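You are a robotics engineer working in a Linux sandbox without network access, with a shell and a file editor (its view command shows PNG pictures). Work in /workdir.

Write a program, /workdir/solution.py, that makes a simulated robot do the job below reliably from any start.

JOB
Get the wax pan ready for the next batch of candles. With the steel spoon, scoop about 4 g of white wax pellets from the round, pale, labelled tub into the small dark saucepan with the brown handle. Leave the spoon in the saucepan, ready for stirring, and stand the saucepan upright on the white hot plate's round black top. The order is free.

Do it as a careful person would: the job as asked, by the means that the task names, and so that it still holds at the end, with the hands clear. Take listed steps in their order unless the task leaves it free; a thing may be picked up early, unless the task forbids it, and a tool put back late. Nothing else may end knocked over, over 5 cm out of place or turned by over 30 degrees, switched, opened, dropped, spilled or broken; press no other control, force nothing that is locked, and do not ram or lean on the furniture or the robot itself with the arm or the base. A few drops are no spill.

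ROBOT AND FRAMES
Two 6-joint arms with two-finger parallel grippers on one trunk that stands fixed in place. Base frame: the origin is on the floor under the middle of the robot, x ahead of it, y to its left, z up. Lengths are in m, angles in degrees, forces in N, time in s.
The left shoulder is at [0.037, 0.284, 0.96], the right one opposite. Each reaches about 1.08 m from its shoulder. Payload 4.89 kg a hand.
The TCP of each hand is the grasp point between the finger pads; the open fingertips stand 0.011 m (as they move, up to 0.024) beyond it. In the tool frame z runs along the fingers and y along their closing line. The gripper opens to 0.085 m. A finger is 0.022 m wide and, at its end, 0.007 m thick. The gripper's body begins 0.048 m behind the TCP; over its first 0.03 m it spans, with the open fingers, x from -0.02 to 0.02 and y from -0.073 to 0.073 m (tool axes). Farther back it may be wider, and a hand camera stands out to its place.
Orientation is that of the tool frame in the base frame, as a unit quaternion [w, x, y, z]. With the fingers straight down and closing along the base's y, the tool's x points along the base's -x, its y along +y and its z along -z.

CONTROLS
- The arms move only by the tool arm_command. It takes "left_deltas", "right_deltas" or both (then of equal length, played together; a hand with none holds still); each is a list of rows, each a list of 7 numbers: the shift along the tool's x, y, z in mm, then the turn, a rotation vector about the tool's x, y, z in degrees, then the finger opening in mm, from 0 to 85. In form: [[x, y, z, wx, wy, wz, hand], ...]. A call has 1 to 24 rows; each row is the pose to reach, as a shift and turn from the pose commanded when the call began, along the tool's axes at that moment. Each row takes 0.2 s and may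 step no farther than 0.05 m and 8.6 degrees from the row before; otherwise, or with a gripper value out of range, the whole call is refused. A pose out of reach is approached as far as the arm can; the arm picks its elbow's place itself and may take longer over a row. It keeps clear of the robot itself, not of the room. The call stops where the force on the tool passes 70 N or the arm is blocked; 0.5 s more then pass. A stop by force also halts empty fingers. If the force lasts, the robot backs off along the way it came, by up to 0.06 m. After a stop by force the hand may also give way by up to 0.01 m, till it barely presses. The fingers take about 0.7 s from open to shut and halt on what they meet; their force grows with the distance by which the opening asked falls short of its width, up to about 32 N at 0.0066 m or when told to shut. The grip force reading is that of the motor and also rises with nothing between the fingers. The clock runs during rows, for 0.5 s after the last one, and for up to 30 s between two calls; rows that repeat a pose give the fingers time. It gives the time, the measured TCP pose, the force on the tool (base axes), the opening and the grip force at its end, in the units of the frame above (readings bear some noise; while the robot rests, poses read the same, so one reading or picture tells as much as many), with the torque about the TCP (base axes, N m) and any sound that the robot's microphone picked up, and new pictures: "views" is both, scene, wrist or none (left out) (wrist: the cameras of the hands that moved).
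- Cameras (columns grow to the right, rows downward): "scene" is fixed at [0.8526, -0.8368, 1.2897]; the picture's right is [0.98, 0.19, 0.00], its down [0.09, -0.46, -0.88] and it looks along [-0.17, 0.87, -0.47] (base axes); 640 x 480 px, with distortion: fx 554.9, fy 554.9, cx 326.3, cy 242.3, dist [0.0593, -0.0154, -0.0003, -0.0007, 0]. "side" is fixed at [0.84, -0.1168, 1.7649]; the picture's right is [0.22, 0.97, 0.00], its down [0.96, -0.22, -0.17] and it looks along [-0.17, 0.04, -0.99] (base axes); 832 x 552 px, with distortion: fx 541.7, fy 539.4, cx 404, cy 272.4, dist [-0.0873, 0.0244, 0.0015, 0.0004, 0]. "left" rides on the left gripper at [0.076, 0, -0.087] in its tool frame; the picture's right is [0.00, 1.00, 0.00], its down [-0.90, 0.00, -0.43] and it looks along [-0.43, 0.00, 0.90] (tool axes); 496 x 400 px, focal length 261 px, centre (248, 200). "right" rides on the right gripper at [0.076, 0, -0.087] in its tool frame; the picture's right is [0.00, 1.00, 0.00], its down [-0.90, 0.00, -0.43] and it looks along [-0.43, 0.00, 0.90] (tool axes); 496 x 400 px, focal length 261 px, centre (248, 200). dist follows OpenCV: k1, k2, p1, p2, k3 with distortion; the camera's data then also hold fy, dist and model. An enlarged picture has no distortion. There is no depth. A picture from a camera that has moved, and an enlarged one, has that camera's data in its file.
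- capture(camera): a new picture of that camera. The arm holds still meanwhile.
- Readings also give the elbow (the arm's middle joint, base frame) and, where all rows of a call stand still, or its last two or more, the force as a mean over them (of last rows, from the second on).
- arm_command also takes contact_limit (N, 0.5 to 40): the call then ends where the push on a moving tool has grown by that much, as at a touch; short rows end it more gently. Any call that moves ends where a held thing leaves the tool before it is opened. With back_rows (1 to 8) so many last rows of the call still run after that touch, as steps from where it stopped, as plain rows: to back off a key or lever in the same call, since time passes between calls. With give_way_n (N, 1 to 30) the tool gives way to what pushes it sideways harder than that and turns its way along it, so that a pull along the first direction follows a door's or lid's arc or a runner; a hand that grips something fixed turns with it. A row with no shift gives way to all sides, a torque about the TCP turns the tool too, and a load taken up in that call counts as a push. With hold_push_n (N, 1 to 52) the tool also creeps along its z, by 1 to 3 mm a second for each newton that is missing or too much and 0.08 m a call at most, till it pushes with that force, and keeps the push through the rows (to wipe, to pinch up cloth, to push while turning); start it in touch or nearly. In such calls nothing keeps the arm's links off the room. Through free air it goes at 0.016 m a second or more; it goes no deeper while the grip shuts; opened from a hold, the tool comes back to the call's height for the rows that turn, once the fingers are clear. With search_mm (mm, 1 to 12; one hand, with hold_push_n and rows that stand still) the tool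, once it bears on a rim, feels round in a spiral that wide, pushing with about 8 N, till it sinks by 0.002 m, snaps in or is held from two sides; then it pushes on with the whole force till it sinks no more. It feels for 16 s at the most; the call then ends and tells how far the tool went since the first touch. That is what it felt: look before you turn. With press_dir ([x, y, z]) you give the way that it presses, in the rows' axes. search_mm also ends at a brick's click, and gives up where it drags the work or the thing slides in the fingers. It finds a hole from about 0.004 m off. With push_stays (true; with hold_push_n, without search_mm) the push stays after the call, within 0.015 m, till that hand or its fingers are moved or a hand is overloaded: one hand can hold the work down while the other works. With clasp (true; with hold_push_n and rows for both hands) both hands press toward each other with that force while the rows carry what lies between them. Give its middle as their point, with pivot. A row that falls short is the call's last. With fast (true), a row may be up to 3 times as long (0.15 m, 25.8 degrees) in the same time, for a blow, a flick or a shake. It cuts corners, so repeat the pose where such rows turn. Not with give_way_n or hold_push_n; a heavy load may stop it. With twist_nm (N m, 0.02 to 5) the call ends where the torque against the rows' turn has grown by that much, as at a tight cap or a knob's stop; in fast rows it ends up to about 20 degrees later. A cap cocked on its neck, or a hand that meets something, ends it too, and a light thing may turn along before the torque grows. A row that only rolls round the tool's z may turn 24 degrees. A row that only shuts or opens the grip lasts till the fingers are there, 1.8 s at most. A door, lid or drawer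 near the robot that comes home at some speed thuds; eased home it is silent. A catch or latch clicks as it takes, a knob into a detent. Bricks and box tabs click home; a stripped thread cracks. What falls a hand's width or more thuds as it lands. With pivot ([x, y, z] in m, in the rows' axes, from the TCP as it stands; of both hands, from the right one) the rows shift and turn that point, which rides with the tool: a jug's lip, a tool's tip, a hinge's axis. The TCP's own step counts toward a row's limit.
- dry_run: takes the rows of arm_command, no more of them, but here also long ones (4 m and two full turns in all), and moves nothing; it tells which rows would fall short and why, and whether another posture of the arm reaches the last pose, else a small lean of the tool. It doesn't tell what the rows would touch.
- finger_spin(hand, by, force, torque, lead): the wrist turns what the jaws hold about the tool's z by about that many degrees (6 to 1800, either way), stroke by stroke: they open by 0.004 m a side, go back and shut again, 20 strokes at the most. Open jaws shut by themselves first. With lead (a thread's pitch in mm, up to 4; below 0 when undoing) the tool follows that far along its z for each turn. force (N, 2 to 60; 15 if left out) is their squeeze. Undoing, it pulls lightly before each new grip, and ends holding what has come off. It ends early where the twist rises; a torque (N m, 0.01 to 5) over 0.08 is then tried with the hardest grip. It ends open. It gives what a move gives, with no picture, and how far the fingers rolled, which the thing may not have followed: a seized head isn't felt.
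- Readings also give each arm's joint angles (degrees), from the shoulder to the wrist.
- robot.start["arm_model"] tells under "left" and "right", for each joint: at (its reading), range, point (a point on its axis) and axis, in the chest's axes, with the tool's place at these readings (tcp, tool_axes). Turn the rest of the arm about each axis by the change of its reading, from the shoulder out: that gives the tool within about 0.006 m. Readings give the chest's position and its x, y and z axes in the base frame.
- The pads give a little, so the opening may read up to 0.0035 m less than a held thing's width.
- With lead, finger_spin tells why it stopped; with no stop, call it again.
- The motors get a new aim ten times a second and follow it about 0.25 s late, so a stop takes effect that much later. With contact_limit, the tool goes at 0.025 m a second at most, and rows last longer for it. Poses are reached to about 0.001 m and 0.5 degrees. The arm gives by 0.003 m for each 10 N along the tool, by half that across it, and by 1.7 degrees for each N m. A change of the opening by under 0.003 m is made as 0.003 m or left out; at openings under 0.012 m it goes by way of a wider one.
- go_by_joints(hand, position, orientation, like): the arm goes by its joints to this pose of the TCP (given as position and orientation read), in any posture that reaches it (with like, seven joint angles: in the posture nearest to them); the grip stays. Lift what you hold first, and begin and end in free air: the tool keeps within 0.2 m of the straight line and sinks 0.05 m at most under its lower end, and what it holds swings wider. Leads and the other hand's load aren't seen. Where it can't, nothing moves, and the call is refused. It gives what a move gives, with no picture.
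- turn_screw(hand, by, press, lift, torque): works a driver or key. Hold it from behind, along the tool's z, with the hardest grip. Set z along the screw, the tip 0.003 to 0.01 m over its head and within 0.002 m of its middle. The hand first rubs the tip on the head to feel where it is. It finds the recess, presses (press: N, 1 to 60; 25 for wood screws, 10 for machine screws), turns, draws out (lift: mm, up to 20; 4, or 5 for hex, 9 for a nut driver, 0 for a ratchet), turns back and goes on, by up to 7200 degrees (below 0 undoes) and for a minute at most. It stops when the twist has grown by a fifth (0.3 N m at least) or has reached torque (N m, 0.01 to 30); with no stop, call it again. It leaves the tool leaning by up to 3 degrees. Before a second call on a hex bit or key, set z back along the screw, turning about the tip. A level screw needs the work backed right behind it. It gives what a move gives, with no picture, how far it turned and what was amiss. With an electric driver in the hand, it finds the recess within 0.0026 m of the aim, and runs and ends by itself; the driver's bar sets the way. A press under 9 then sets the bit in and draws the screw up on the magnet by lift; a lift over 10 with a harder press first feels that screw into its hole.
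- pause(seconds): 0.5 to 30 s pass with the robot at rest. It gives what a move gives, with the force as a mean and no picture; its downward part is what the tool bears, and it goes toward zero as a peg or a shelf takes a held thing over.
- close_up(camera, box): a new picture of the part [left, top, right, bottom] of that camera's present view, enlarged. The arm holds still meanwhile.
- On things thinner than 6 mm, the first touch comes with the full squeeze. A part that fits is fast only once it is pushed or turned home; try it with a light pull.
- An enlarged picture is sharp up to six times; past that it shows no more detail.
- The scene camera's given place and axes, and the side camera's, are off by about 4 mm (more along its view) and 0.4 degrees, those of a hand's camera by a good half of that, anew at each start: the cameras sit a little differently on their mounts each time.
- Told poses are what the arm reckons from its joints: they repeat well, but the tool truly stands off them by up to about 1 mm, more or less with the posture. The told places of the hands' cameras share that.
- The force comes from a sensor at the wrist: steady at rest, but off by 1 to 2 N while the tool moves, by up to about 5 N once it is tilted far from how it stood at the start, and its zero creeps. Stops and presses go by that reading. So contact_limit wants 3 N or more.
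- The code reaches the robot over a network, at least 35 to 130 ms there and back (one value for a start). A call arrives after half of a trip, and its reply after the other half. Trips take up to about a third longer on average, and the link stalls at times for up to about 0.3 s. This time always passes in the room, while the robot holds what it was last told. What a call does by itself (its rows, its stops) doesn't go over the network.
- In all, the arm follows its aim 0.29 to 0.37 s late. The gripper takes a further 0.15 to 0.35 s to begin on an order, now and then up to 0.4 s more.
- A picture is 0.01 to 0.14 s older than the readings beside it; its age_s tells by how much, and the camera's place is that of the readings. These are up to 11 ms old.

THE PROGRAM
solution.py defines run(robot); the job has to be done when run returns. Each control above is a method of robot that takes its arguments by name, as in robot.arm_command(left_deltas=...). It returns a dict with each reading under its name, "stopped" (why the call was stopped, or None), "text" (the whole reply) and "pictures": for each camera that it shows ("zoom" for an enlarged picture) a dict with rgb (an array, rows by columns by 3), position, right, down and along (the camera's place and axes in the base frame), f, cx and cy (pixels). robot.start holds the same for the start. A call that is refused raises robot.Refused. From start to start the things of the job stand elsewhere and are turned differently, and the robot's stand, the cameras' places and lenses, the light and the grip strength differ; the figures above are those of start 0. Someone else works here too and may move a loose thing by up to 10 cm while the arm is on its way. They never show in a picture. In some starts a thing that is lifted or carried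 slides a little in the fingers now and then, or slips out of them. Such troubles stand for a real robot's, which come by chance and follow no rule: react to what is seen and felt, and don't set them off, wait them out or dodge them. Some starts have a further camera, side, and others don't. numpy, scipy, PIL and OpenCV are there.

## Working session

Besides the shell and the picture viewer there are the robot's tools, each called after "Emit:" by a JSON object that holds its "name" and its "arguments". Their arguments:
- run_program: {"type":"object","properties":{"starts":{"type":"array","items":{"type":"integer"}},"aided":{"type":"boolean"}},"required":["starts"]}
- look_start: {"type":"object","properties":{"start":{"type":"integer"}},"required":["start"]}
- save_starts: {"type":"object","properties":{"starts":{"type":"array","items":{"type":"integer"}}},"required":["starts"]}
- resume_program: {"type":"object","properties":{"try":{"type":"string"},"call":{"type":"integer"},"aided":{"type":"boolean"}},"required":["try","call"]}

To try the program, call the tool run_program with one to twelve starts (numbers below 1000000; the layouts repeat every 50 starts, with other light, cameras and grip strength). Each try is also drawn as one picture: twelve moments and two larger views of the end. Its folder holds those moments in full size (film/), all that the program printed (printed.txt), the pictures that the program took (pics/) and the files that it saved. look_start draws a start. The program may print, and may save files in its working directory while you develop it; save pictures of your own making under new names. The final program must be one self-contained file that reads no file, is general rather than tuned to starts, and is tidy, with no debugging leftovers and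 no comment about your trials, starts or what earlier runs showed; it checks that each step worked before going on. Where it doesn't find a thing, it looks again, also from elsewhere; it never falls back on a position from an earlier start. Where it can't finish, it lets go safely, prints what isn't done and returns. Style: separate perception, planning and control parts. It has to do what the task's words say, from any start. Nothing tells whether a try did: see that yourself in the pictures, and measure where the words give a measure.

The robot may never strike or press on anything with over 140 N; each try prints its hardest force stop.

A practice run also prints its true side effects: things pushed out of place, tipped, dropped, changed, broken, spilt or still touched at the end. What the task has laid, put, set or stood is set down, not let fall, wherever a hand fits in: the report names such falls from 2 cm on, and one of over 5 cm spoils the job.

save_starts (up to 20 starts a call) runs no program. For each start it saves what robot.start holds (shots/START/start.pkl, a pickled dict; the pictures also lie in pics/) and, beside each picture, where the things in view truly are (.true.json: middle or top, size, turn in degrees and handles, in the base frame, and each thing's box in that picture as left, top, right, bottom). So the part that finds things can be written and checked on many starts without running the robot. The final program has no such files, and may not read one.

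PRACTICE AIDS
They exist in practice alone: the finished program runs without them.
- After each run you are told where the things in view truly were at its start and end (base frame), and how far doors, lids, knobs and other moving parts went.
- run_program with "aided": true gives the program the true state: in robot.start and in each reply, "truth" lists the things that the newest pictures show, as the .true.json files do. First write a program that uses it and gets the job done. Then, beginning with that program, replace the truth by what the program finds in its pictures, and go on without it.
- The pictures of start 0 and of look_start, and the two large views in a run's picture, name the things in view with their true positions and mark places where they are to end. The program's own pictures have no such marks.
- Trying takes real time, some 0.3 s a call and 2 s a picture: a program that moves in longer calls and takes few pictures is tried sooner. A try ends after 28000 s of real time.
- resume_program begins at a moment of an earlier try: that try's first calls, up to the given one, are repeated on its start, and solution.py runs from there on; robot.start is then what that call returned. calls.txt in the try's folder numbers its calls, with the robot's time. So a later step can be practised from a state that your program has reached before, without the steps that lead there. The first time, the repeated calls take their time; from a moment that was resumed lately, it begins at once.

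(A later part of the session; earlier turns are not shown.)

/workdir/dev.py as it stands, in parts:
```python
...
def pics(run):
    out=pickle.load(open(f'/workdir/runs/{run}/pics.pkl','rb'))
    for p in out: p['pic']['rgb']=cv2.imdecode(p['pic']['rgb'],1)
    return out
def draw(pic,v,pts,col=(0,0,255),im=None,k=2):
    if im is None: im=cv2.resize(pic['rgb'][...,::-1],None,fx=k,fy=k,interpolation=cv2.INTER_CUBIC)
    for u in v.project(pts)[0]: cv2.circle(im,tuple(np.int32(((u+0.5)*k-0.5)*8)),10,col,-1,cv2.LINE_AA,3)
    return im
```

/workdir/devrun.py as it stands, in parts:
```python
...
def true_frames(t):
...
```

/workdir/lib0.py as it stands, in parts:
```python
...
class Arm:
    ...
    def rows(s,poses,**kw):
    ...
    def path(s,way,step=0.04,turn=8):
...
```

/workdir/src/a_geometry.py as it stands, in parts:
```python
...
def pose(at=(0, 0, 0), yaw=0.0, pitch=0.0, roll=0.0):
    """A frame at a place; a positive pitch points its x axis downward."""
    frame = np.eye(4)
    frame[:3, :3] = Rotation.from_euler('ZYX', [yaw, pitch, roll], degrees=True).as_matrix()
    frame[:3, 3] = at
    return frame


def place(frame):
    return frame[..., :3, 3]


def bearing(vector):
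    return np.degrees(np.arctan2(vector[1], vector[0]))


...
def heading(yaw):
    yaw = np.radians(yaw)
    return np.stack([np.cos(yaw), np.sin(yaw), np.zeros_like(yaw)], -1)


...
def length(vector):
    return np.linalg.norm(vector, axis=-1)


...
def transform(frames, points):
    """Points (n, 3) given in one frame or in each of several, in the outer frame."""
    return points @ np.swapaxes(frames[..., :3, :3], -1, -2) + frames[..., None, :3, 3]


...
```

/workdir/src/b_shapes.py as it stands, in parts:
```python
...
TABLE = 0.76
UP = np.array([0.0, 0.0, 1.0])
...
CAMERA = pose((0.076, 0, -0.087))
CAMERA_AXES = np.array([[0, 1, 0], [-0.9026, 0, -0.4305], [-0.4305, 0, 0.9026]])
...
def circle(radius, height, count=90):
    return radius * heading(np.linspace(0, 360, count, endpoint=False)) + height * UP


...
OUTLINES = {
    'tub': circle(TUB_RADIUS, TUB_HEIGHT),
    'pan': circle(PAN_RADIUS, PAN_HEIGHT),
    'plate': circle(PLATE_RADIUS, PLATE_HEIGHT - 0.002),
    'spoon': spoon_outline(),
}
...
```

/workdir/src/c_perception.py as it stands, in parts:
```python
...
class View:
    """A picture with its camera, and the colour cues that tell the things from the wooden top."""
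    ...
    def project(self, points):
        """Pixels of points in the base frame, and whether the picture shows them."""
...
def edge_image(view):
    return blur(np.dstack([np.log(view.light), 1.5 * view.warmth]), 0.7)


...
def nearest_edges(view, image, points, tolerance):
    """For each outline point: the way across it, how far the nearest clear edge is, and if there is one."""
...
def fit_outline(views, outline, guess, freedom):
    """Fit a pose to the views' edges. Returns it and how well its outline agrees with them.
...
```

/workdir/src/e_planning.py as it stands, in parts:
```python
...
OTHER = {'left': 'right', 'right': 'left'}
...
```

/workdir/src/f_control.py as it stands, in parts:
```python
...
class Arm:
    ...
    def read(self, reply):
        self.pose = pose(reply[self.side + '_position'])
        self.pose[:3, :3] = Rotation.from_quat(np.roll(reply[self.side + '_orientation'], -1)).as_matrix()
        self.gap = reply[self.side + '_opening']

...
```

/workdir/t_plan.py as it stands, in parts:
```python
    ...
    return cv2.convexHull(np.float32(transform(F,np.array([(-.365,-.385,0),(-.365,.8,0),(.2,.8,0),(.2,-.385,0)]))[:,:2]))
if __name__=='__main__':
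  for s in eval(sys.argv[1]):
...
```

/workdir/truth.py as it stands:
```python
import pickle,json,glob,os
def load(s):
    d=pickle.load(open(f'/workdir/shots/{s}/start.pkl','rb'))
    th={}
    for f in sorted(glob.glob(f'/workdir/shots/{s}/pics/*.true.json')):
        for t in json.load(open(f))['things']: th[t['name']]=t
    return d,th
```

View /workdir/runs/029_start0/film.png

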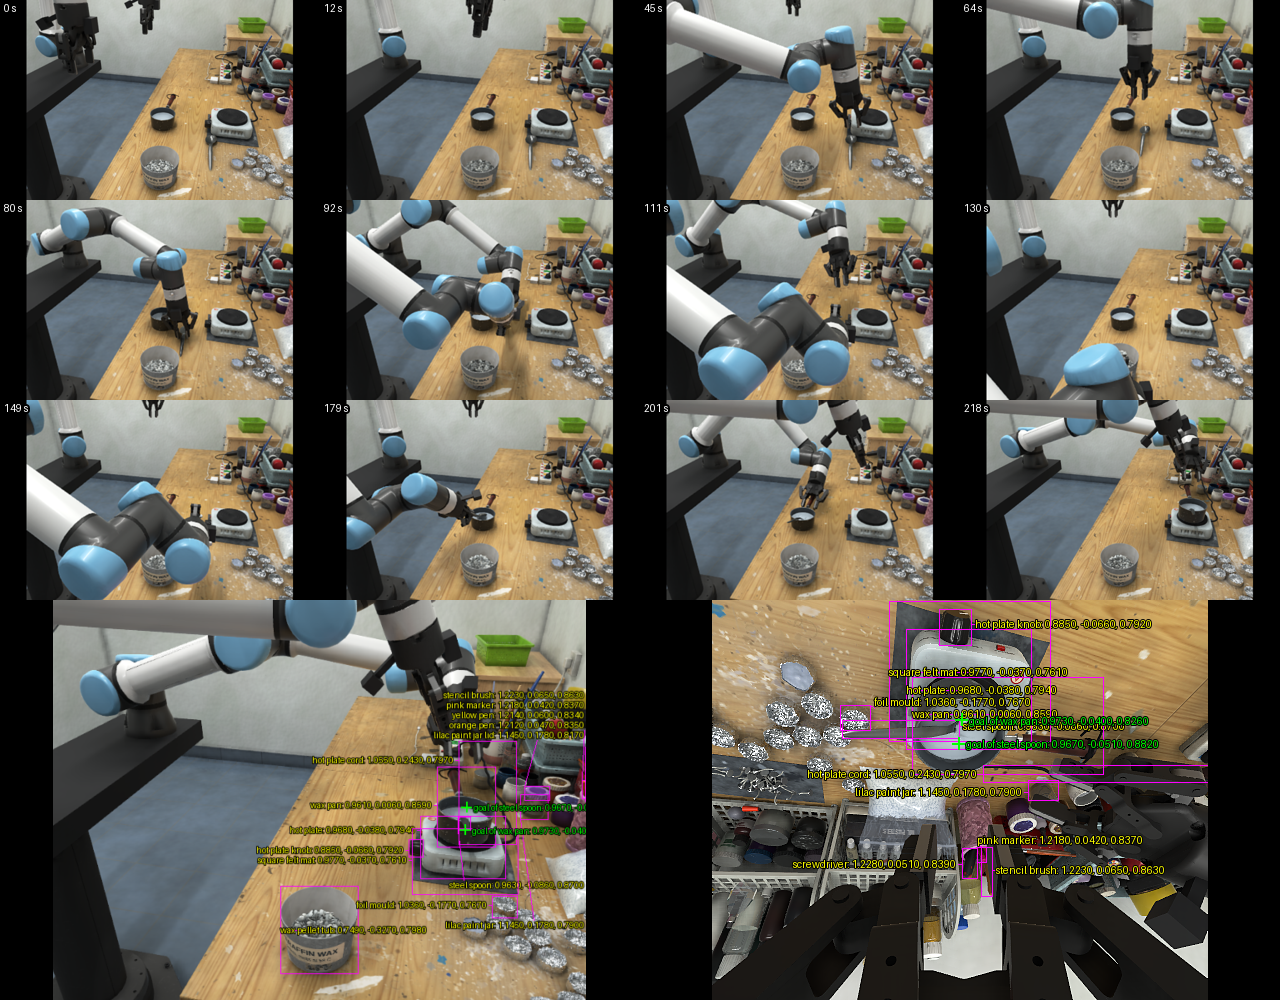

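```bash
cd /workdir && cat dev.py m.py ed.py v.py | head -120; cat > tmp/f1.py <<'E'
import pickle,numpy as np,cv2
ims=[]
for n in (0,1,2,3,5,7):
    s=pickle.load(open(f'/workdir/shots/{n}/start.pkl','rb'))
    p=s['pictures']['right']; im=p['rgb'][200:400].copy()
    print(n,np.round(np.array(p['position'])-s['right_position'],4),p['f'],s['right_opening'])
    for x in range(0,496,62): cv2.line(im,(x,0),(x,200),(0,255,0),1)
    for y in range(0,200,50): cv2.line(im,(0,y),(496,y),(0,255,0),1)
    ims.append(im)
cv2.imwrite('/workdir/tmp/v.png',np.vstack([np.hstack(ims[i:i+2]) for i in (0,2,4)])[...,::-1])
E
python tmp/f1.py
```

```text
import glob,pickle,time,sys
DEBUG=[]
for f in sorted(glob.glob('/workdir/src/[a-z]_*.py')): exec(compile(open(f).read(),f,'exec'))
from truth import load
def true_frames(t):
    out={}
    if 'wax pan' in t:
        a=t['wax pan']; c=np.array(a['centre'])-0.0575*heading(a['yaw']); out['pan']=pose([c[0],c[1],c[2]-0.033],a['yaw'])
    if 'wax pellet tub' in t: out['tub']=pose([*t['wax pellet tub']['centre'][:2],TABLE])
    if 'hot plate ring' in t: out['plate']=pose([*t['hot plate ring']['top'][:2],TABLE])
    if 'steel spoon' in t:
        a=t['steel spoon']; c=np.array(a['centre'])-0.060*heading(a['yaw']); out['spoon']=pose([c[0],c[1],TABLE],a['yaw']+180)@SPOON_LIE
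    return out
def pics(run):
    out=pickle.load(open(f'/workdir/runs/{run}/pics.pkl','rb'))
    for p in out: p['pic']['rgb']=cv2.imdecode(p['pic']['rgb'],1)
    return out
def draw(pic,v,pts,col=(0,0,255),im=None,k=2):
    if im is None: im=cv2.resize(pic['rgb'][...,::-1],None,fx=k,fy=k,interpolation=cv2.INTER_CUBIC)
    for u in v.project(pts)[0]: cv2.circle(im,tuple(np.int32(((u+0.5)*k-0.5)*8)),10,col,-1,cv2.LINE_AA,3)
    return im
import sys,cv2,numpy as np
from mont import mont
# usage: m.py out cols w h files...
out,cols,w,h=sys.argv[1],int(sys.argv[2]),int(sys.argv[3]),int(sys.argv[4])
ims=[]
for f in sys.argv[5:]:
    im=cv2.imread(f); s=min(w/im.shape[1],h/im.shape[0]); im=cv2.resize(im,None,fx=s,fy=s,interpolation=cv2.INTER_AREA if s<1 else cv2.INTER_CUBIC)
    c=np.zeros((h,w,3),np.uint8); c[:im.shape[0],:im.shape[1]]=im[:h,:w]
    p=f.split('/'); cv2.putText(c,(p[1][:14]+' ' if len(p)>2 else '')+p[-1][:-4],(3,14),0,0.45,(0,255,255),1); ims.append(c)
cv2.imwrite(out,mont(ims,cols))
def edit(f,pairs):
    s=open(f).read()
    for a,b in pairs:
        if isinstance(a,tuple):
            i=s.index(a[0]); j=s.index(a[1],i); s=s[:i]+b+s[j:]
        else:
            assert a in s,a; s=s.replace(a,b)
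    open(f,'w').write(s)
import sys; sys.path.insert(0,'/workdir')
from dev import *
run=sys.argv[1]; calls=eval(sys.argv[2]); cols=int(sys.argv[3]) if len(sys.argv)>3 else 3; W=int(sys.argv[4]) if len(sys.argv)>4 else 400
P=pics(run); print([(p['call'],p['cam'][0]) for p in P][:90] if not calls else '')
ims=[]
for p in P:
    if p['call'] in calls:
        im=cv2.resize(p['pic']['rgb'][...,::-1],(W,int(W*0.8)),interpolation=cv2.INTER_AREA); cv2.putText(im,'%d %s'%(p['call'],p['cam']),(5,20),0,0.6,(0,255,0),2); ims.append(im)
if ims:
    while len(ims)%cols: ims.append(ims[0]*0)
    cv2.imwrite('/workdir/tmp/v.png',np.vstack([np.hstack(ims[i:i+cols]) for i in range(0,len(ims),cols)]))
0 [-0.0764  0.0001  0.0875] 260.7 0.0852
1 [-0.0761 -0.0002  0.0876] 260.7 0.0853
2 [-0.0764 -0.0003  0.0874] 260.7 0.0853
3 [-0.0764  0.0001  0.0876] 260.7 0.0851
5 [-0.0761  0.      0.0874] 260.7 0.0853
7 [-0.076   0.      0.0879] 260.7 0.0851
```

View /workdir/tmp/v.png

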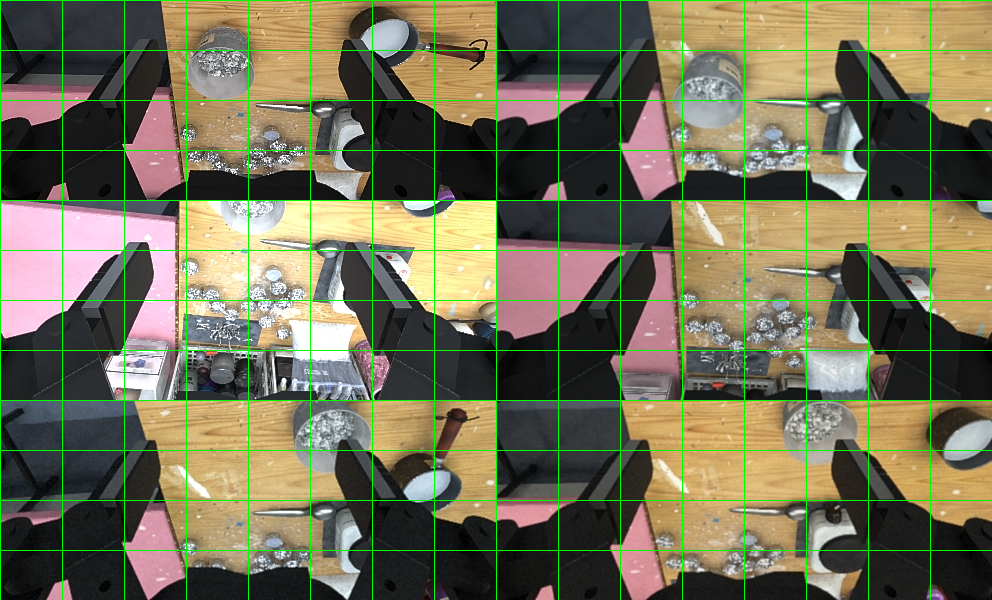

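```bash
cd /workdir && cat > tmp/f1.py <<'E'
import sys; sys.path.insert(0,'/workdir')
from dev import *
ims=[]
for run in ('029_start0','029_start2'):
    P=[p for p in pics(run) if p['cam']=='right' and p['call']>0][0]['pic']
    q=dict(P,position=place(CAMERA),right=CAMERA_AXES[0],down=CAMERA_AXES[1],along=CAMERA_AXES[2]); v=View(q,False)
    box=np.array([(x,y,z) for x in (-.011,.011) for y in (.0426,.0496,-.0426,-.0496) for z in (.011,-.027)])
    q['rgb']=np.uint8(255*(q['rgb']/255)**0.6)
    im=draw(q,v,box,k=4)
    ims.append(np.hstack([im[920:1340,300:700],im[920:1340,1290:1690]]))
cv2.imwrite('/workdir/tmp/v.png',np.vstack(ims))
E
python tmp/f1.py
```

```text
(no output)
```

View /workdir/tmp/v.png

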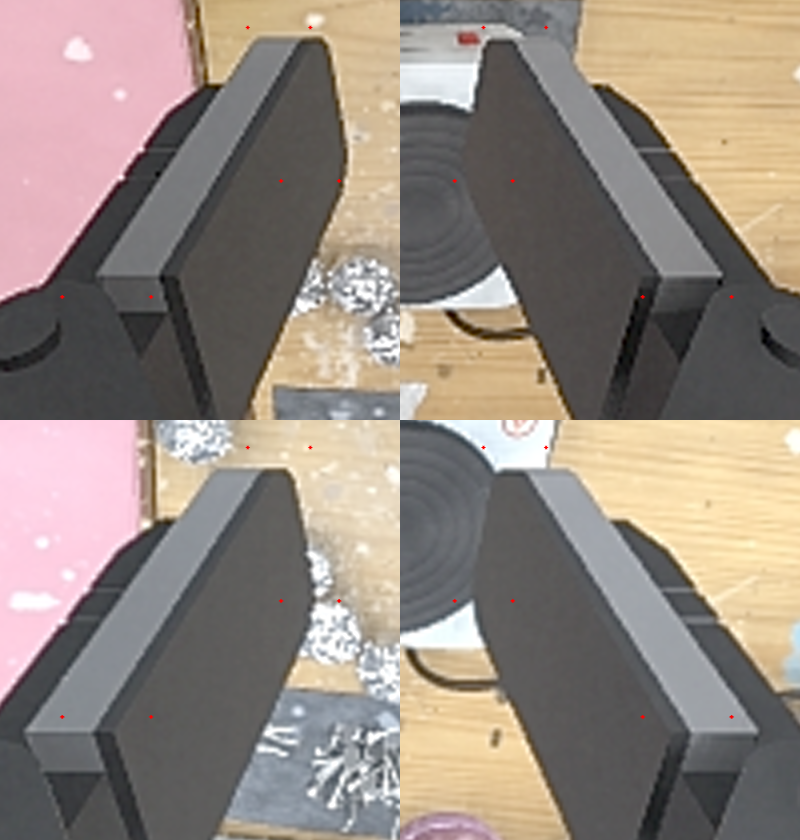

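```bash
cd /workdir && cat > tmp/f2.py <<'E'
import sys; sys.path.insert(0,'/workdir')
from dev import *
def polyline(c,step):
    run = np.r_[0, np.cumsum(length(np.diff(c, axis=0)))]
    return np.stack([np.interp(np.arange(0, run[-1], step), run, column) for column in c.T], -1)
def pads(gap,tip=10.3,th=7.4,back=-26.3):
    c=np.array([(-11,0,-14),(-11,0,tip),(11,0,tip),(11,th,tip),(11,th,back),(11,1.3,back),(11,1.3,5)])/1000+(0,gap/2,0)
    s=polyline(c,0.001); return np.concatenate([s,s*(1,-1,1)])
def toolview(P): return View(dict(P,position=place(CAMERA),right=CAMERA_AXES[0],down=CAMERA_AXES[1],along=CAMERA_AXES[2]),False)
if __name__=='__main__':
    out=[];miss=[]
    for n in range(40):
        s=pickle.load(open(f'/workdir/shots/{n}/start.pkl','rb'))
        for side in OTHER:
            v=toolview(s['pictures'][side]); o=pads(s[side+'_opening'])
            f,a=fit_outline([v],o,np.eye(4),(8,8,12,0,0,0)); out.append([*(CAMERA_AXES@place(f)*1000),a])
            _,m,fo=nearest_edges(v,edge_image(v),transform(f,o),1.2); miss.append(np.where(fo,m,np.nan))
    out=np.array(out); print(out.mean(0).round(2),out.std(0).round(2),np.sort(out[:,3]).round(2)[::6],abs(out).max(0))
    m=np.nanmedian(miss,0); print(m[:len(m)//2:3].round(1)); print(m[len(m)//2::3].round(1))
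E
time python tmp/f2.py
```

```text
[-0.11 -0.38 -0.25  0.79] [1.27 1.43 2.71 0.03] [0.68 0.75 0.76 0.77 0.78 0.79 0.79 0.8  0.81 0.81 0.82 0.82 0.83 0.84] [4.67621738 3.7033092  6.59063765 0.84335147]
[-0.6  0.4  0.5  0.5  0.5  0.4  0.5  0.6  1.4  0.4 -0.3 -0.3 -0.3 -0.3
 -0.2  0.6 -0.5 -0.7 -0.8  2.1  2.1  2.   1.   1.3  1.4  1.5  1.5  1.5
  1.6  1.7  2.2 -0.3 -0.1  0.4  0.4  0.3  0.3  0.3  0.2  0.2  0.2  0.2
  0.2]
[ 0.6 -0.6 -0.5 -0.6 -0.5 -0.5 -0.5 -0.6 -1.4 -0.3  0.3  0.3  0.3  0.3
  0.3 -0.6  0.4  0.   0.4 -1.6 -1.5 -1.6 -1.1 -1.2 -1.3 -1.3 -1.4 -1.5
 -1.5 -1.6 -2.1  0.2 -0.  -0.5 -0.5 -0.4 -0.4 -0.3 -0.3 -0.3 -0.3 -0.3
 -0.3]
real	0m7.865s
user	0m7.493s
sys	0m0.676s
```

```bash
cd /workdir && cat > tmp/f3.py <<'E'
import sys; sys.path.insert(0,'/workdir/tmp')
from f2 import *
S=[pickle.load(open(f'/workdir/shots/{n}/start.pkl','rb')) for n in range(40)]
V=[(toolview(s['pictures'][side]),s[side+'_opening']) for s in S for side in OTHER]
def pads(gap,th,line,tip,back,d):
    c=np.array([(-11,0,-14),(-11,0,tip),(11,0,tip),(11,th,tip),(11,th,back),(11,line,back),(11,line,5)])/1000+(0,gap/2+d/1000,0)
    s=polyline(c,0.001); return np.concatenate([s,s*(1,-1,1)])
for par in ((6.9,1.3,10.3,-26.3,0),(7.9,1.3,10.3,-26.3,0),(7.9,1.3,10.3,-26.3,-0.2),(7.9,1.3,10.6,-26.6,-0.2),(8,1.4,10.6,-26.6,0)):
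    out=[];miss=[]
    for v,g in V:
        o=pads(g,*par);f,a=fit_outline([v],o,np.eye(4),(8,8,12,0,0,0)); out.append([*(CAMERA_AXES@place(f)*1000),a])
        _,m,fo=nearest_edges(v,edge_image(v),transform(f,o),1.2); miss.append(np.where(fo,m,np.nan))
    out=np.array(out); m=np.nanmedian(miss,0); print(par,out.mean(0).round(2),out.std(0).round(2),np.abs(m).mean().round(2),m[[10,35,50,70,94,110]].round(1))
E
time python tmp/f3.py
```

```text
(6.9, 1.3, 10.3, -26.3, 0) [-0.13 -0.43 -0.28  0.81] [1.27 1.42 2.68 0.03] 0.46 [ 0.5 -0.2 -0.6  0.3 -0.4  0.3]
(7.9, 1.3, 10.3, -26.3, 0) [-0.11 -0.49 -0.47  0.73] [1.27 1.43 2.69 0.05] 0.39 [ 0.3 -0.4 -0.6  0.5 -0.4 -0. ]
(7.9, 1.3, 10.3, -26.3, -0.2) [-0.11 -0.64 -0.96  0.72] [1.26 1.41 2.66 0.05] 0.38 [ 0.4 -0.3 -0.7 -1.8 -0.3 -0. ]
(7.9, 1.3, 10.6, -26.6, -0.2) [-0.1  -0.66 -1.01  0.71] [1.26 1.42 2.64 0.05] 0.39 [ 0.3 -0.  -0.  -2.   0.1 -0.1]
(8, 1.4, 10.6, -26.6, 0) [-0.11 -0.47 -0.38  0.72] [1.27 1.43 2.67 0.05] 0.38 [ 0.3 -0.  -0.2 -2.1  0.1 -0.1]
real	0m35.632s
user	0m33.147s
sys	0m3.225s
```

```bash
cd /workdir && cat > tmp/f4.py <<'E'
import sys; sys.path.insert(0,'/workdir/tmp')
from f2 import *
from multiprocessing import Pool
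def one(run):
    P=pics(run); off={}; rows=[]
    for side in OTHER:
        vs=[toolview(p['pic']) for p in P if p['cam']==side][:1]
        off[side]=-CAMERA_AXES@place(fit_outline(vs,pads(0.0852,10.6,6.75,-26.6),np.eye(4),(8,8,12,0,0,0))[0])
    for p in P:
        if p['cam'] not in OTHER or p['call']==0: continue
        T=true_frames(p['truth']); v=View(p['pic'])
        for name in ('tub','pan','plate'):
            if name not in T or v.project(transform(T[name],OUTLINES[name]))[1].mean()<0.7 or T[name][2,3]>TABLE+0.002: continue
            r=[]
            for cal,zf in ((0,5),(1,5),(1,0)):
                w=View(p['pic']); w.eye=w.eye+cal*off[p['cam']]@w.axes
                f,a=fit_outline([w],OUTLINES[name],T[name],(18,18,zf,0,0,0))
                e=(place(f)-place(T[name]))*1000; h=heading(bearing(place(T[name])-w.eye))
                r+=[e@h,e@np.cross(UP,h),e[2],a]
            d=place(T[name])+0.06*UP-w.eye
            rows.append((name,np.degrees(np.arctan2(length(d[:2]),-d[2])),r))
    return rows
runs=[d.split('/')[-1] for d in glob.glob('/workdir/runs/02[789]_start*')]
R=sum(Pool(4).map(one,runs),[])
for name in ('tub','pan','plate'):
    for lo,hi in ((0,25),(25,45),(45,90)):
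        a=np.array([r for n,s,r in R if n==name and lo<=s<hi and r[3]>0.45])
        if len(a): print(name,lo,len(a),'mean',np.median(a,0).round(1).tolist(),'\n      sd',a.std(0).round(1).tolist())
E
time python tmp/f4.py
```

```text
tub 0 42 mean [-2.5, -0.1, 3.1, 0.9, -1.8, 0.5, 3.5, 0.9, -0.6, 0.3, 0.0, 0.9] 
      sd [2.1, 1.4, 2.7, 0.0, 1.4, 0.8, 1.7, 0.0, 1.1, 0.8, 0.0, 0.0]
tub 25 15 mean [2.0, -2.0, -0.1, 0.8, -0.6, -1.1, -1.4, 0.8, -1.3, -1.1, 0.0, 0.8] 
      sd [1.0, 2.0, 1.3, 0.0, 0.8, 1.5, 1.1, 0.0, 0.8, 1.6, 0.0, 0.0]
tub 45 38 mean [0.1, 1.1, 0.0, 0.9, -0.7, 0.1, -0.2, 0.9, -0.8, 0.1, 0.0, 0.9] 
      sd [3.5, 1.3, 1.3, 0.1, 2.1, 1.0, 1.3, 0.1, 1.3, 0.5, 0.0, 0.1]
pan 0 45 mean [-1.1, -0.6, -0.5, 0.9, -2.1, 1.1, -1.4, 0.9, -2.3, 1.1, 0.0, 0.9] 
      sd [1.4, 1.8, 3.1, 0.0, 1.3, 1.1, 2.0, 0.0, 1.5, 1.2, 0.0, 0.0]
pan 25 36 mean [-1.8, -0.3, -1.0, 0.9, -1.7, 0.6, -0.6, 0.9, -2.0, 0.5, 0.0, 0.9] 
      sd [1.9, 1.5, 2.4, 0.0, 1.1, 1.2, 1.0, 0.0, 1.4, 1.2, 0.0, 0.0]
pan 45 40 mean [-0.3, 2.1, -1.4, 0.8, -0.9, 1.1, -1.8, 0.8, -5.1, 1.2, 0.0, 0.8] 
      sd [11.1, 1.9, 3.2, 0.1, 11.1, 1.2, 3.0, 0.1, 3.8, 1.2, 0.0, 0.1]
plate 0 4 mean [-7.0, -0.8, 7.4, 1.0, -3.6, -0.9, 4.3, 1.0, -2.0, -0.9, 0.0, 1.0] 
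      sd [2.4, 0.2, 1.6, 0.0, 0.8, 0.8, 0.6, 0.0, 1.0, 0.8, 0.0, 0.0]
plate 25 83 mean [-7.5, 0.4, 6.2, 1.0, -7.7, 0.5, 6.5, 1.0, -4.5, 0.4, 0.0, 0.9] 
      sd [5.3, 1.9, 3.4, 0.1, 5.6, 1.5, 3.3, 0.1, 4.0, 1.4, 0.0, 0.1]
plate 45 15 mean [2.8, 1.4, -1.4, 0.8, 2.1, 0.4, -1.3, 0.8, -2.0, 0.2, 0.0, 0.8] 
      sd [12.7, 1.8, 5.4, 0.1, 12.5, 1.2, 5.9, 0.1, 9.6, 0.7, 0.0, 0.1]
real	0m44.969s
user	1m15.590s
sys	0m3.810s
```

```bash
cd /workdir && cat > tmp/f5.py <<'E'
import sys; sys.path.insert(0,'/workdir/tmp')
from f2 import *
ims=[]
for run,name,calls in (('029_start2','plate',(4,8)),('029_start0','plate',(97,98)),('029_start2','pan',(85,86,87)),('029_start0','pan',(84,85,86))):
    P=pics(run); off={}
    for side in OTHER:
        vs=[toolview(p['pic']) for p in P if p['cam']==side][:1]
        off[side]=-CAMERA_AXES@place(fit_outline(vs,pads(0.0852,10.6,6.75,-26.6),np.eye(4),(8,8,12,0,0,0))[0])
    for p in P:
        if p['call'] not in calls and not (calls==(4,8) and p['call']<11) or p['cam'] not in OTHER: continue
        T=true_frames(p['truth'])[name]; w=View(p['pic']); w.eye=w.eye+off[p['cam']]@w.axes
        px,sh=w.project(transform(T,OUTLINES[name]))
        if sh.mean()<0.9: continue
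        f,a=fit_outline([w],OUTLINES[name],T,(18,18,5,0,0,0)); print(run,p['call'],((place(f)-place(T))*1000).round(1))
        q=dict(p['pic']); q['rgb']=np.uint8(255*(q['rgb']/255)**0.6)
        im=draw(q,w,transform(T,OUTLINES[name][::2]),k=4); im=draw(q,w,transform(f,OUTLINES[name][::2]),(0,255,0),im,k=4)
        c=px.mean(0)*4; r=int(np.ptp(px,axis=0).max()*2.6)
        ims.append(cv2.resize(cv2.getRectSubPix(im,(2*r,2*r),tuple(c)),(440,440),interpolation=cv2.INTER_AREA)); break
cv2.imwrite('/workdir/tmp/v.png',np.vstack([np.hstack(ims[:2]),np.hstack(ims[2:])]))
E
python tmp/f5.py
```

```text
029_start2 5 [-3.   6.3  5.7]
029_start0 97 [-8.8 -3.9  8.6]
029_start2 86 [ 0.4 -5.4  1.6]
029_start0 85 [-3.8 -3.1  1.5]
```

View /workdir/tmp/v.png

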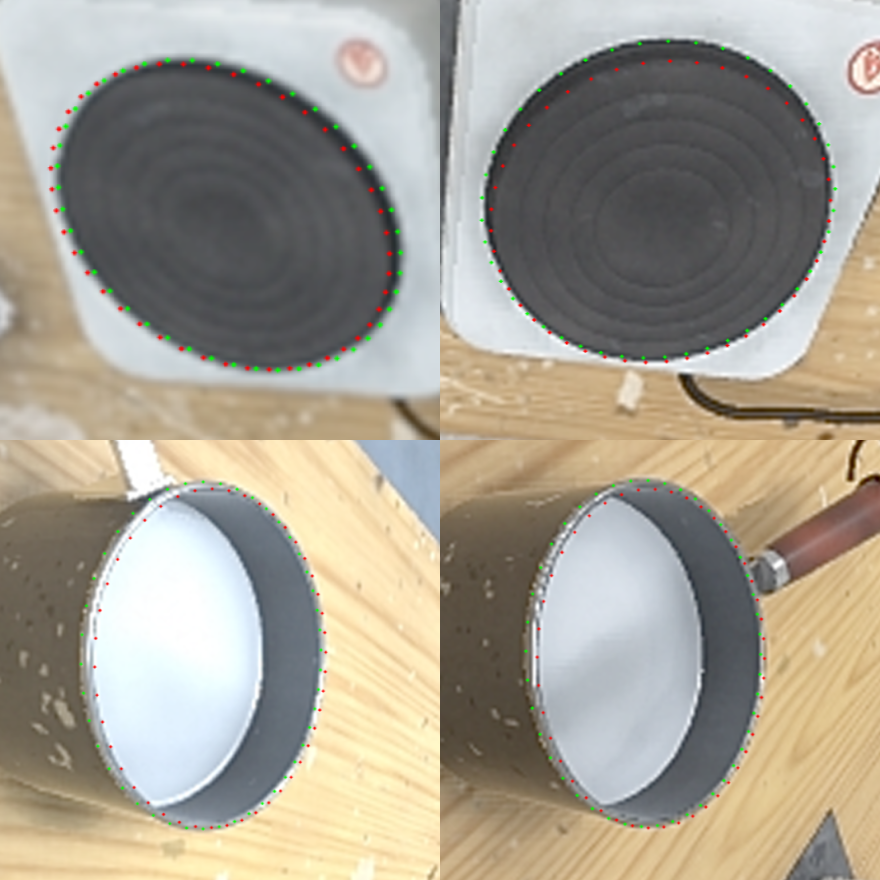

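```bash
cd /workdir && cat > tmp/f4.py <<'E'
import sys; sys.path.insert(0,'/workdir/tmp')
from f2 import *
from multiprocessing import Pool
def rim(r,far,near):
    c=circle(r,far); c[:,2]=np.interp(c[:,0],(-0.008,0.008),(near,far)); return c
M={'pan':[(.049,.055,.055),(.05,.055,.055),(.05,.055,.053),(.0495,.055,.053),(.0497,.056,.054),(.0497,.054,.052)],'plate':[(.055,.066,.057),(.055,.066,.058),(.055,.066,.056),(.0555,.066,.057)],'tub':[(.056,.075,.075),(.0565,.075,.075)]}
def one(run):
    P=pics(run); off={}; rows=[]
    for side in OTHER:
        vs=[toolview(p['pic']) for p in P if p['cam']==side][:1]
        off[side]=-CAMERA_AXES@place(fit_outline(vs,pads(0.0852,10.6,6.75,-26.6),np.eye(4),(8,8,12,0,0,0))[0])
    for p in P:
        if p['cam'] not in OTHER or p['call']==0: continue
        T=true_frames(p['truth']); w=View(p['pic']); w.eye=w.eye+off[p['cam']]@w.axes
        for name in M:
            if name not in T or w.project(transform(T[name],OUTLINES[name]))[1].mean()<0.7 or T[name][2,3]>TABLE+0.002: continue
            r=[]; b=bearing(place(T[name])-w.eye); h=heading(b)
            for par in M[name]:
                f,a=fit_outline([w],rim(*par),pose((*T[name][:2,3],TABLE),b),(18,18,0,0,0,0))
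                e=(place(f)-place(T[name]))*1000
                r+=[[e@h,e@np.cross(UP,h),e@T[name][:3,0],a]]
            d=place(T[name])+0.06*UP-w.eye
            rows.append((name,np.degrees(np.arctan2(length(d[:2]),-d[2])),r))
    return rows
runs=[d.split('/')[-1] for d in glob.glob('/workdir/runs/02[789]_start*')]
R=sum(Pool(4).map(one,runs),[])
for name in M:
  for i,par in enumerate(M[name]):
    o=[]
    for lo,hi in ((0,25),(25,45),(45,90)):
        a=np.array([r[i] for n,s,r in R if n==name and lo<=s<hi and r[i][3]>0.45])
        if len(a): o.append('%s sd %s'%(np.median(a,0).round(2).tolist(),a.std(0)[:2].round(1).tolist()))
    print(name,par,*o)
E
time python tmp/f4.py
```

```text
pan (0.049, 0.055, 0.055) [-2.4, 1.13, 2.25, 0.88] sd [1.5, 1.2] [-2.01, 0.56, -0.83, 0.94] sd [1.4, 1.2] [-4.73, 1.01, -2.87, 0.76] sd [3.8, 1.2]
pan (0.05, 0.055, 0.055) [-2.33, 1.64, 2.31, 0.86] sd [1.7, 1.5] [-1.85, -0.05, -0.86, 0.92] sd [1.4, 1.4] [-4.33, 1.24, -2.51, 0.74] sd [3.7, 1.5]
pan (0.05, 0.055, 0.053) [-2.12, 1.65, 2.23, 0.86] sd [1.6, 1.5] [-1.15, -0.23, -0.68, 0.91] sd [1.5, 1.5] [-1.15, 0.72, -0.11, 0.73] sd [3.1, 1.6]
pan (0.0495, 0.055, 0.053) [-2.27, 1.43, 2.15, 0.87] sd [1.6, 1.3] [-1.45, 0.18, -0.45, 0.93] sd [1.5, 1.3] [-1.86, 1.05, -0.5, 0.74] sd [2.8, 1.3]
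pan (0.0497, 0.056, 0.054) [-2.48, 1.58, 2.47, 0.87] sd [1.7, 1.5] [-1.99, -0.07, -1.08, 0.92] sd [1.5, 1.4] [-4.74, 0.66, -1.46, 0.73] sd [3.8, 1.7]
pan (0.0497, 0.054, 0.052) [-2.1, 1.44, 2.04, 0.87] sd [1.6, 1.4] [-0.86, 0.17, 0.07, 0.93] sd [1.5, 1.3] [-0.04, 1.0, 0.63, 0.75] sd [2.5, 1.3]
plate (0.055, 0.066, 0.057) [-1.11, -0.9, -1.3, 0.97] sd [1.2, 0.8] [-3.05, 0.46, -2.09, 0.97] sd [3.2, 1.6] [-3.99, 0.19, -3.04, 0.93] sd [3.4, 1.1]
plate (0.055, 0.066, 0.058) [-1.27, -0.9, -1.46, 0.97] sd [1.1, 0.8] [-3.26, 0.46, -2.29, 0.97] sd [3.3, 1.5] [-5.16, 0.25, -3.37, 0.94] sd [3.3, 1.2]
plate (0.055, 0.066, 0.056) [-0.98, -0.91, -1.17, 0.97] sd [1.2, 0.8] [-2.72, 0.45, -1.97, 0.97] sd [3.2, 1.6] [-3.16, 0.2, -2.36, 0.91] sd [4.0, 1.1]
plate (0.0555, 0.066, 0.057) [-0.89, -0.89, -1.09, 0.97] sd [1.1, 0.8] [-2.74, 0.46, -1.95, 0.97] sd [3.3, 1.7] [-3.56, 0.31, -2.48, 0.89] sd [3.4, 1.2]
tub (0.056, 0.075, 0.075) [-0.62, 0.28, -0.26, 0.85] sd [1.1, 0.8] [-1.26, -1.11, -1.2, 0.8] sd [0.8, 1.5] [-0.74, 0.13, -0.21, 0.86] sd [1.1, 0.6]
tub (0.0565, 0.075, 0.075) [-0.68, 0.51, -0.58, 0.85] sd [1.1, 0.8] [-1.24, -1.35, -1.46, 0.79] sd [0.8, 1.5] [-0.3, -0.09, 0.13, 0.85] sd [1.0, 0.6]
real	0m40.984s
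user	1m11.439s
sys	0m1.180s
```

```bash
cd /workdir && python - <<'E'
import re
s=open('tmp/f4.py').read()
s=re.sub(r"M=\{.*\n","M={'pan':[(.049,.054,.054),(.049,.0535,.0535),(.049,.054,.053),(.0485,.0535,.0535)],'plate':[(.055,.066,.057),(.055,.0645,.056)]}\n",s)
s=s.replace("rows.append((name,","name=='plate' and abs(r[1][0])>4 and print(run,p['call'],p['cam'],np.round(r[1],1),p['truth']['hot plate ring']['top'],w.project(transform(T[name],OUTLINES[name]))[1].mean().round(2),end=' | ');rows.append((name,")
open('tmp/f4.py','w').write(s)
E
python tmp/f4.py | cut -c1-2500; grep -h -A12 '"hot plate ring"' shots/0/pics/*scene*.true.json | tr -d ' \n' | cut -c1-400
```

```text
028_start6 10 right [-4.2 -0.3 -1.8  1. ] [0.919, 0.151, 0.826] 1.0 | 028_start6 81 right [-4.3  0.2 -2.3  1. ] [0.919, 0.151, 0.826] 1.0 | 028_start6 130 right [-4.5 -0.2 -2.1  1. ] [0.919, 0.151, 0.826] 1.0 | 027_start4 81 right [6.1 1.2 3.5 0.8] [0.897, 0.067, 0.826] 1.0 | 028_start1 59 right [-5.6 -0.9 -1.2  0.5] [0.905, 0.047, 0.826] 1.0 | 029_start5 93 left [-4.5 -1.2 -4.7  1. ] [0.955, 0.095, 0.826] 1.0 | 029_start5 104 left [-4.2  0.1 -4.1  0.4] [0.955, 0.095, 0.826] 1.0 | 029_start5 113 right [19.  -3.  18.1  0.5] [0.955, 0.095, 0.826] 1.0 | 028_start17 10 right [-4.9 -1.  -1.6  1. ] [0.928, 0.159, 0.826] 1.0 | 028_start17 20 right [-6.1  1.6 -3.4  0.3] [0.928, 0.159, 0.826] 0.84 | 029_start1 72 right [-4.7 -1.4 -0.6  0.6] [0.905, 0.047, 0.826] 1.0 | 029_start1 112 right [ 9.7 -3.7 10.3  0.5] [0.905, 0.046, 0.827] 1.0 | 029_start0 113 right [ 9.7 -7.2 11.7  0.6] [0.973, -0.04, 0.826] 1.0 | 028_start7 10 right [-5.  -0.5 -3.1  1. ] [0.983, 0.072, 0.826] 1.0 | 028_start11 74 right [-8.5 -1.3 -7.1  0.8] [0.942, -0.006, 0.826] 1.0 | pan (0.049, 0.054, 0.054) [-2.22, 1.09, 2.09, 0.88] sd [1.4, 1.1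] [-1.33, 0.57, -0.39, 0.94] sd [1.3, 1.2] [-2.73, 0.98, -0.55, 0.79] sd [3.3, 1.2]
pan (0.049, 0.0535, 0.0535) [-2.13, 1.07, 1.93, 0.88] sd [1.4, 1.1] [-0.98, 0.62, -0.11, 0.94] sd [1.3, 1.2] [-1.72, 0.98, 0.1, 0.79] sd [3.1, 1.2]
pan (0.049, 0.054, 0.053) [-2.18, 1.09, 2.04, 0.88] sd [1.4, 1.1] [-1.06, 0.61, -0.16, 0.94] sd [1.4, 1.3] [-1.79, 1.02, 0.11, 0.78] sd [2.9, 1.2]
pan (0.0485, 0.0535, 0.0535) [-2.11, 0.98, 1.91, 0.88] sd [1.4, 1.1] [-0.79, 0.75, -0.1, 0.93] sd [1.3, 1.3] [-1.86, 0.76, -0.25, 0.79] sd [3.1, 1.3]
plate (0.055, 0.066, 0.057) [-1.11, -0.9, -1.3, 0.97] sd [1.2, 0.8] [-3.05, 0.46, -2.09, 0.97] sd [3.2, 1.6] [-3.99, 0.19, -3.04, 0.93] sd [3.4, 1.1]
plate (0.055, 0.0645, 0.056) [-0.57, -0.91, -0.77, 0.97] sd [1.2, 0.8] [-2.1, 0.47, -1.53, 0.97] sd [3.3, 1.5] [-2.52, 0.46, -1.5, 0.94] sd [3.0, 1.1]
{"time_s":0.0,"things":[{"name":"steelspoon","centre":[0.9,-0.194,0.769],"size":[0.172,0.041,0.017],"yaw":-91.0,"tilt":14,"foot_top_z":[0.755,0.783],"box":[429,323,457,409]},{"name":"waxpellettub","centre":[0.752,-0.339,0.798],"size":[0.112,0.109,0.075],"yaw":-12.0,"tilt":0,"foot_top_z":[0.76,0.835],"box":[272,349,367,456]},{"name":"waxpan","centre":[0.714,-0.006,0.793],"size":[0.213,0.098,0.066],
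```

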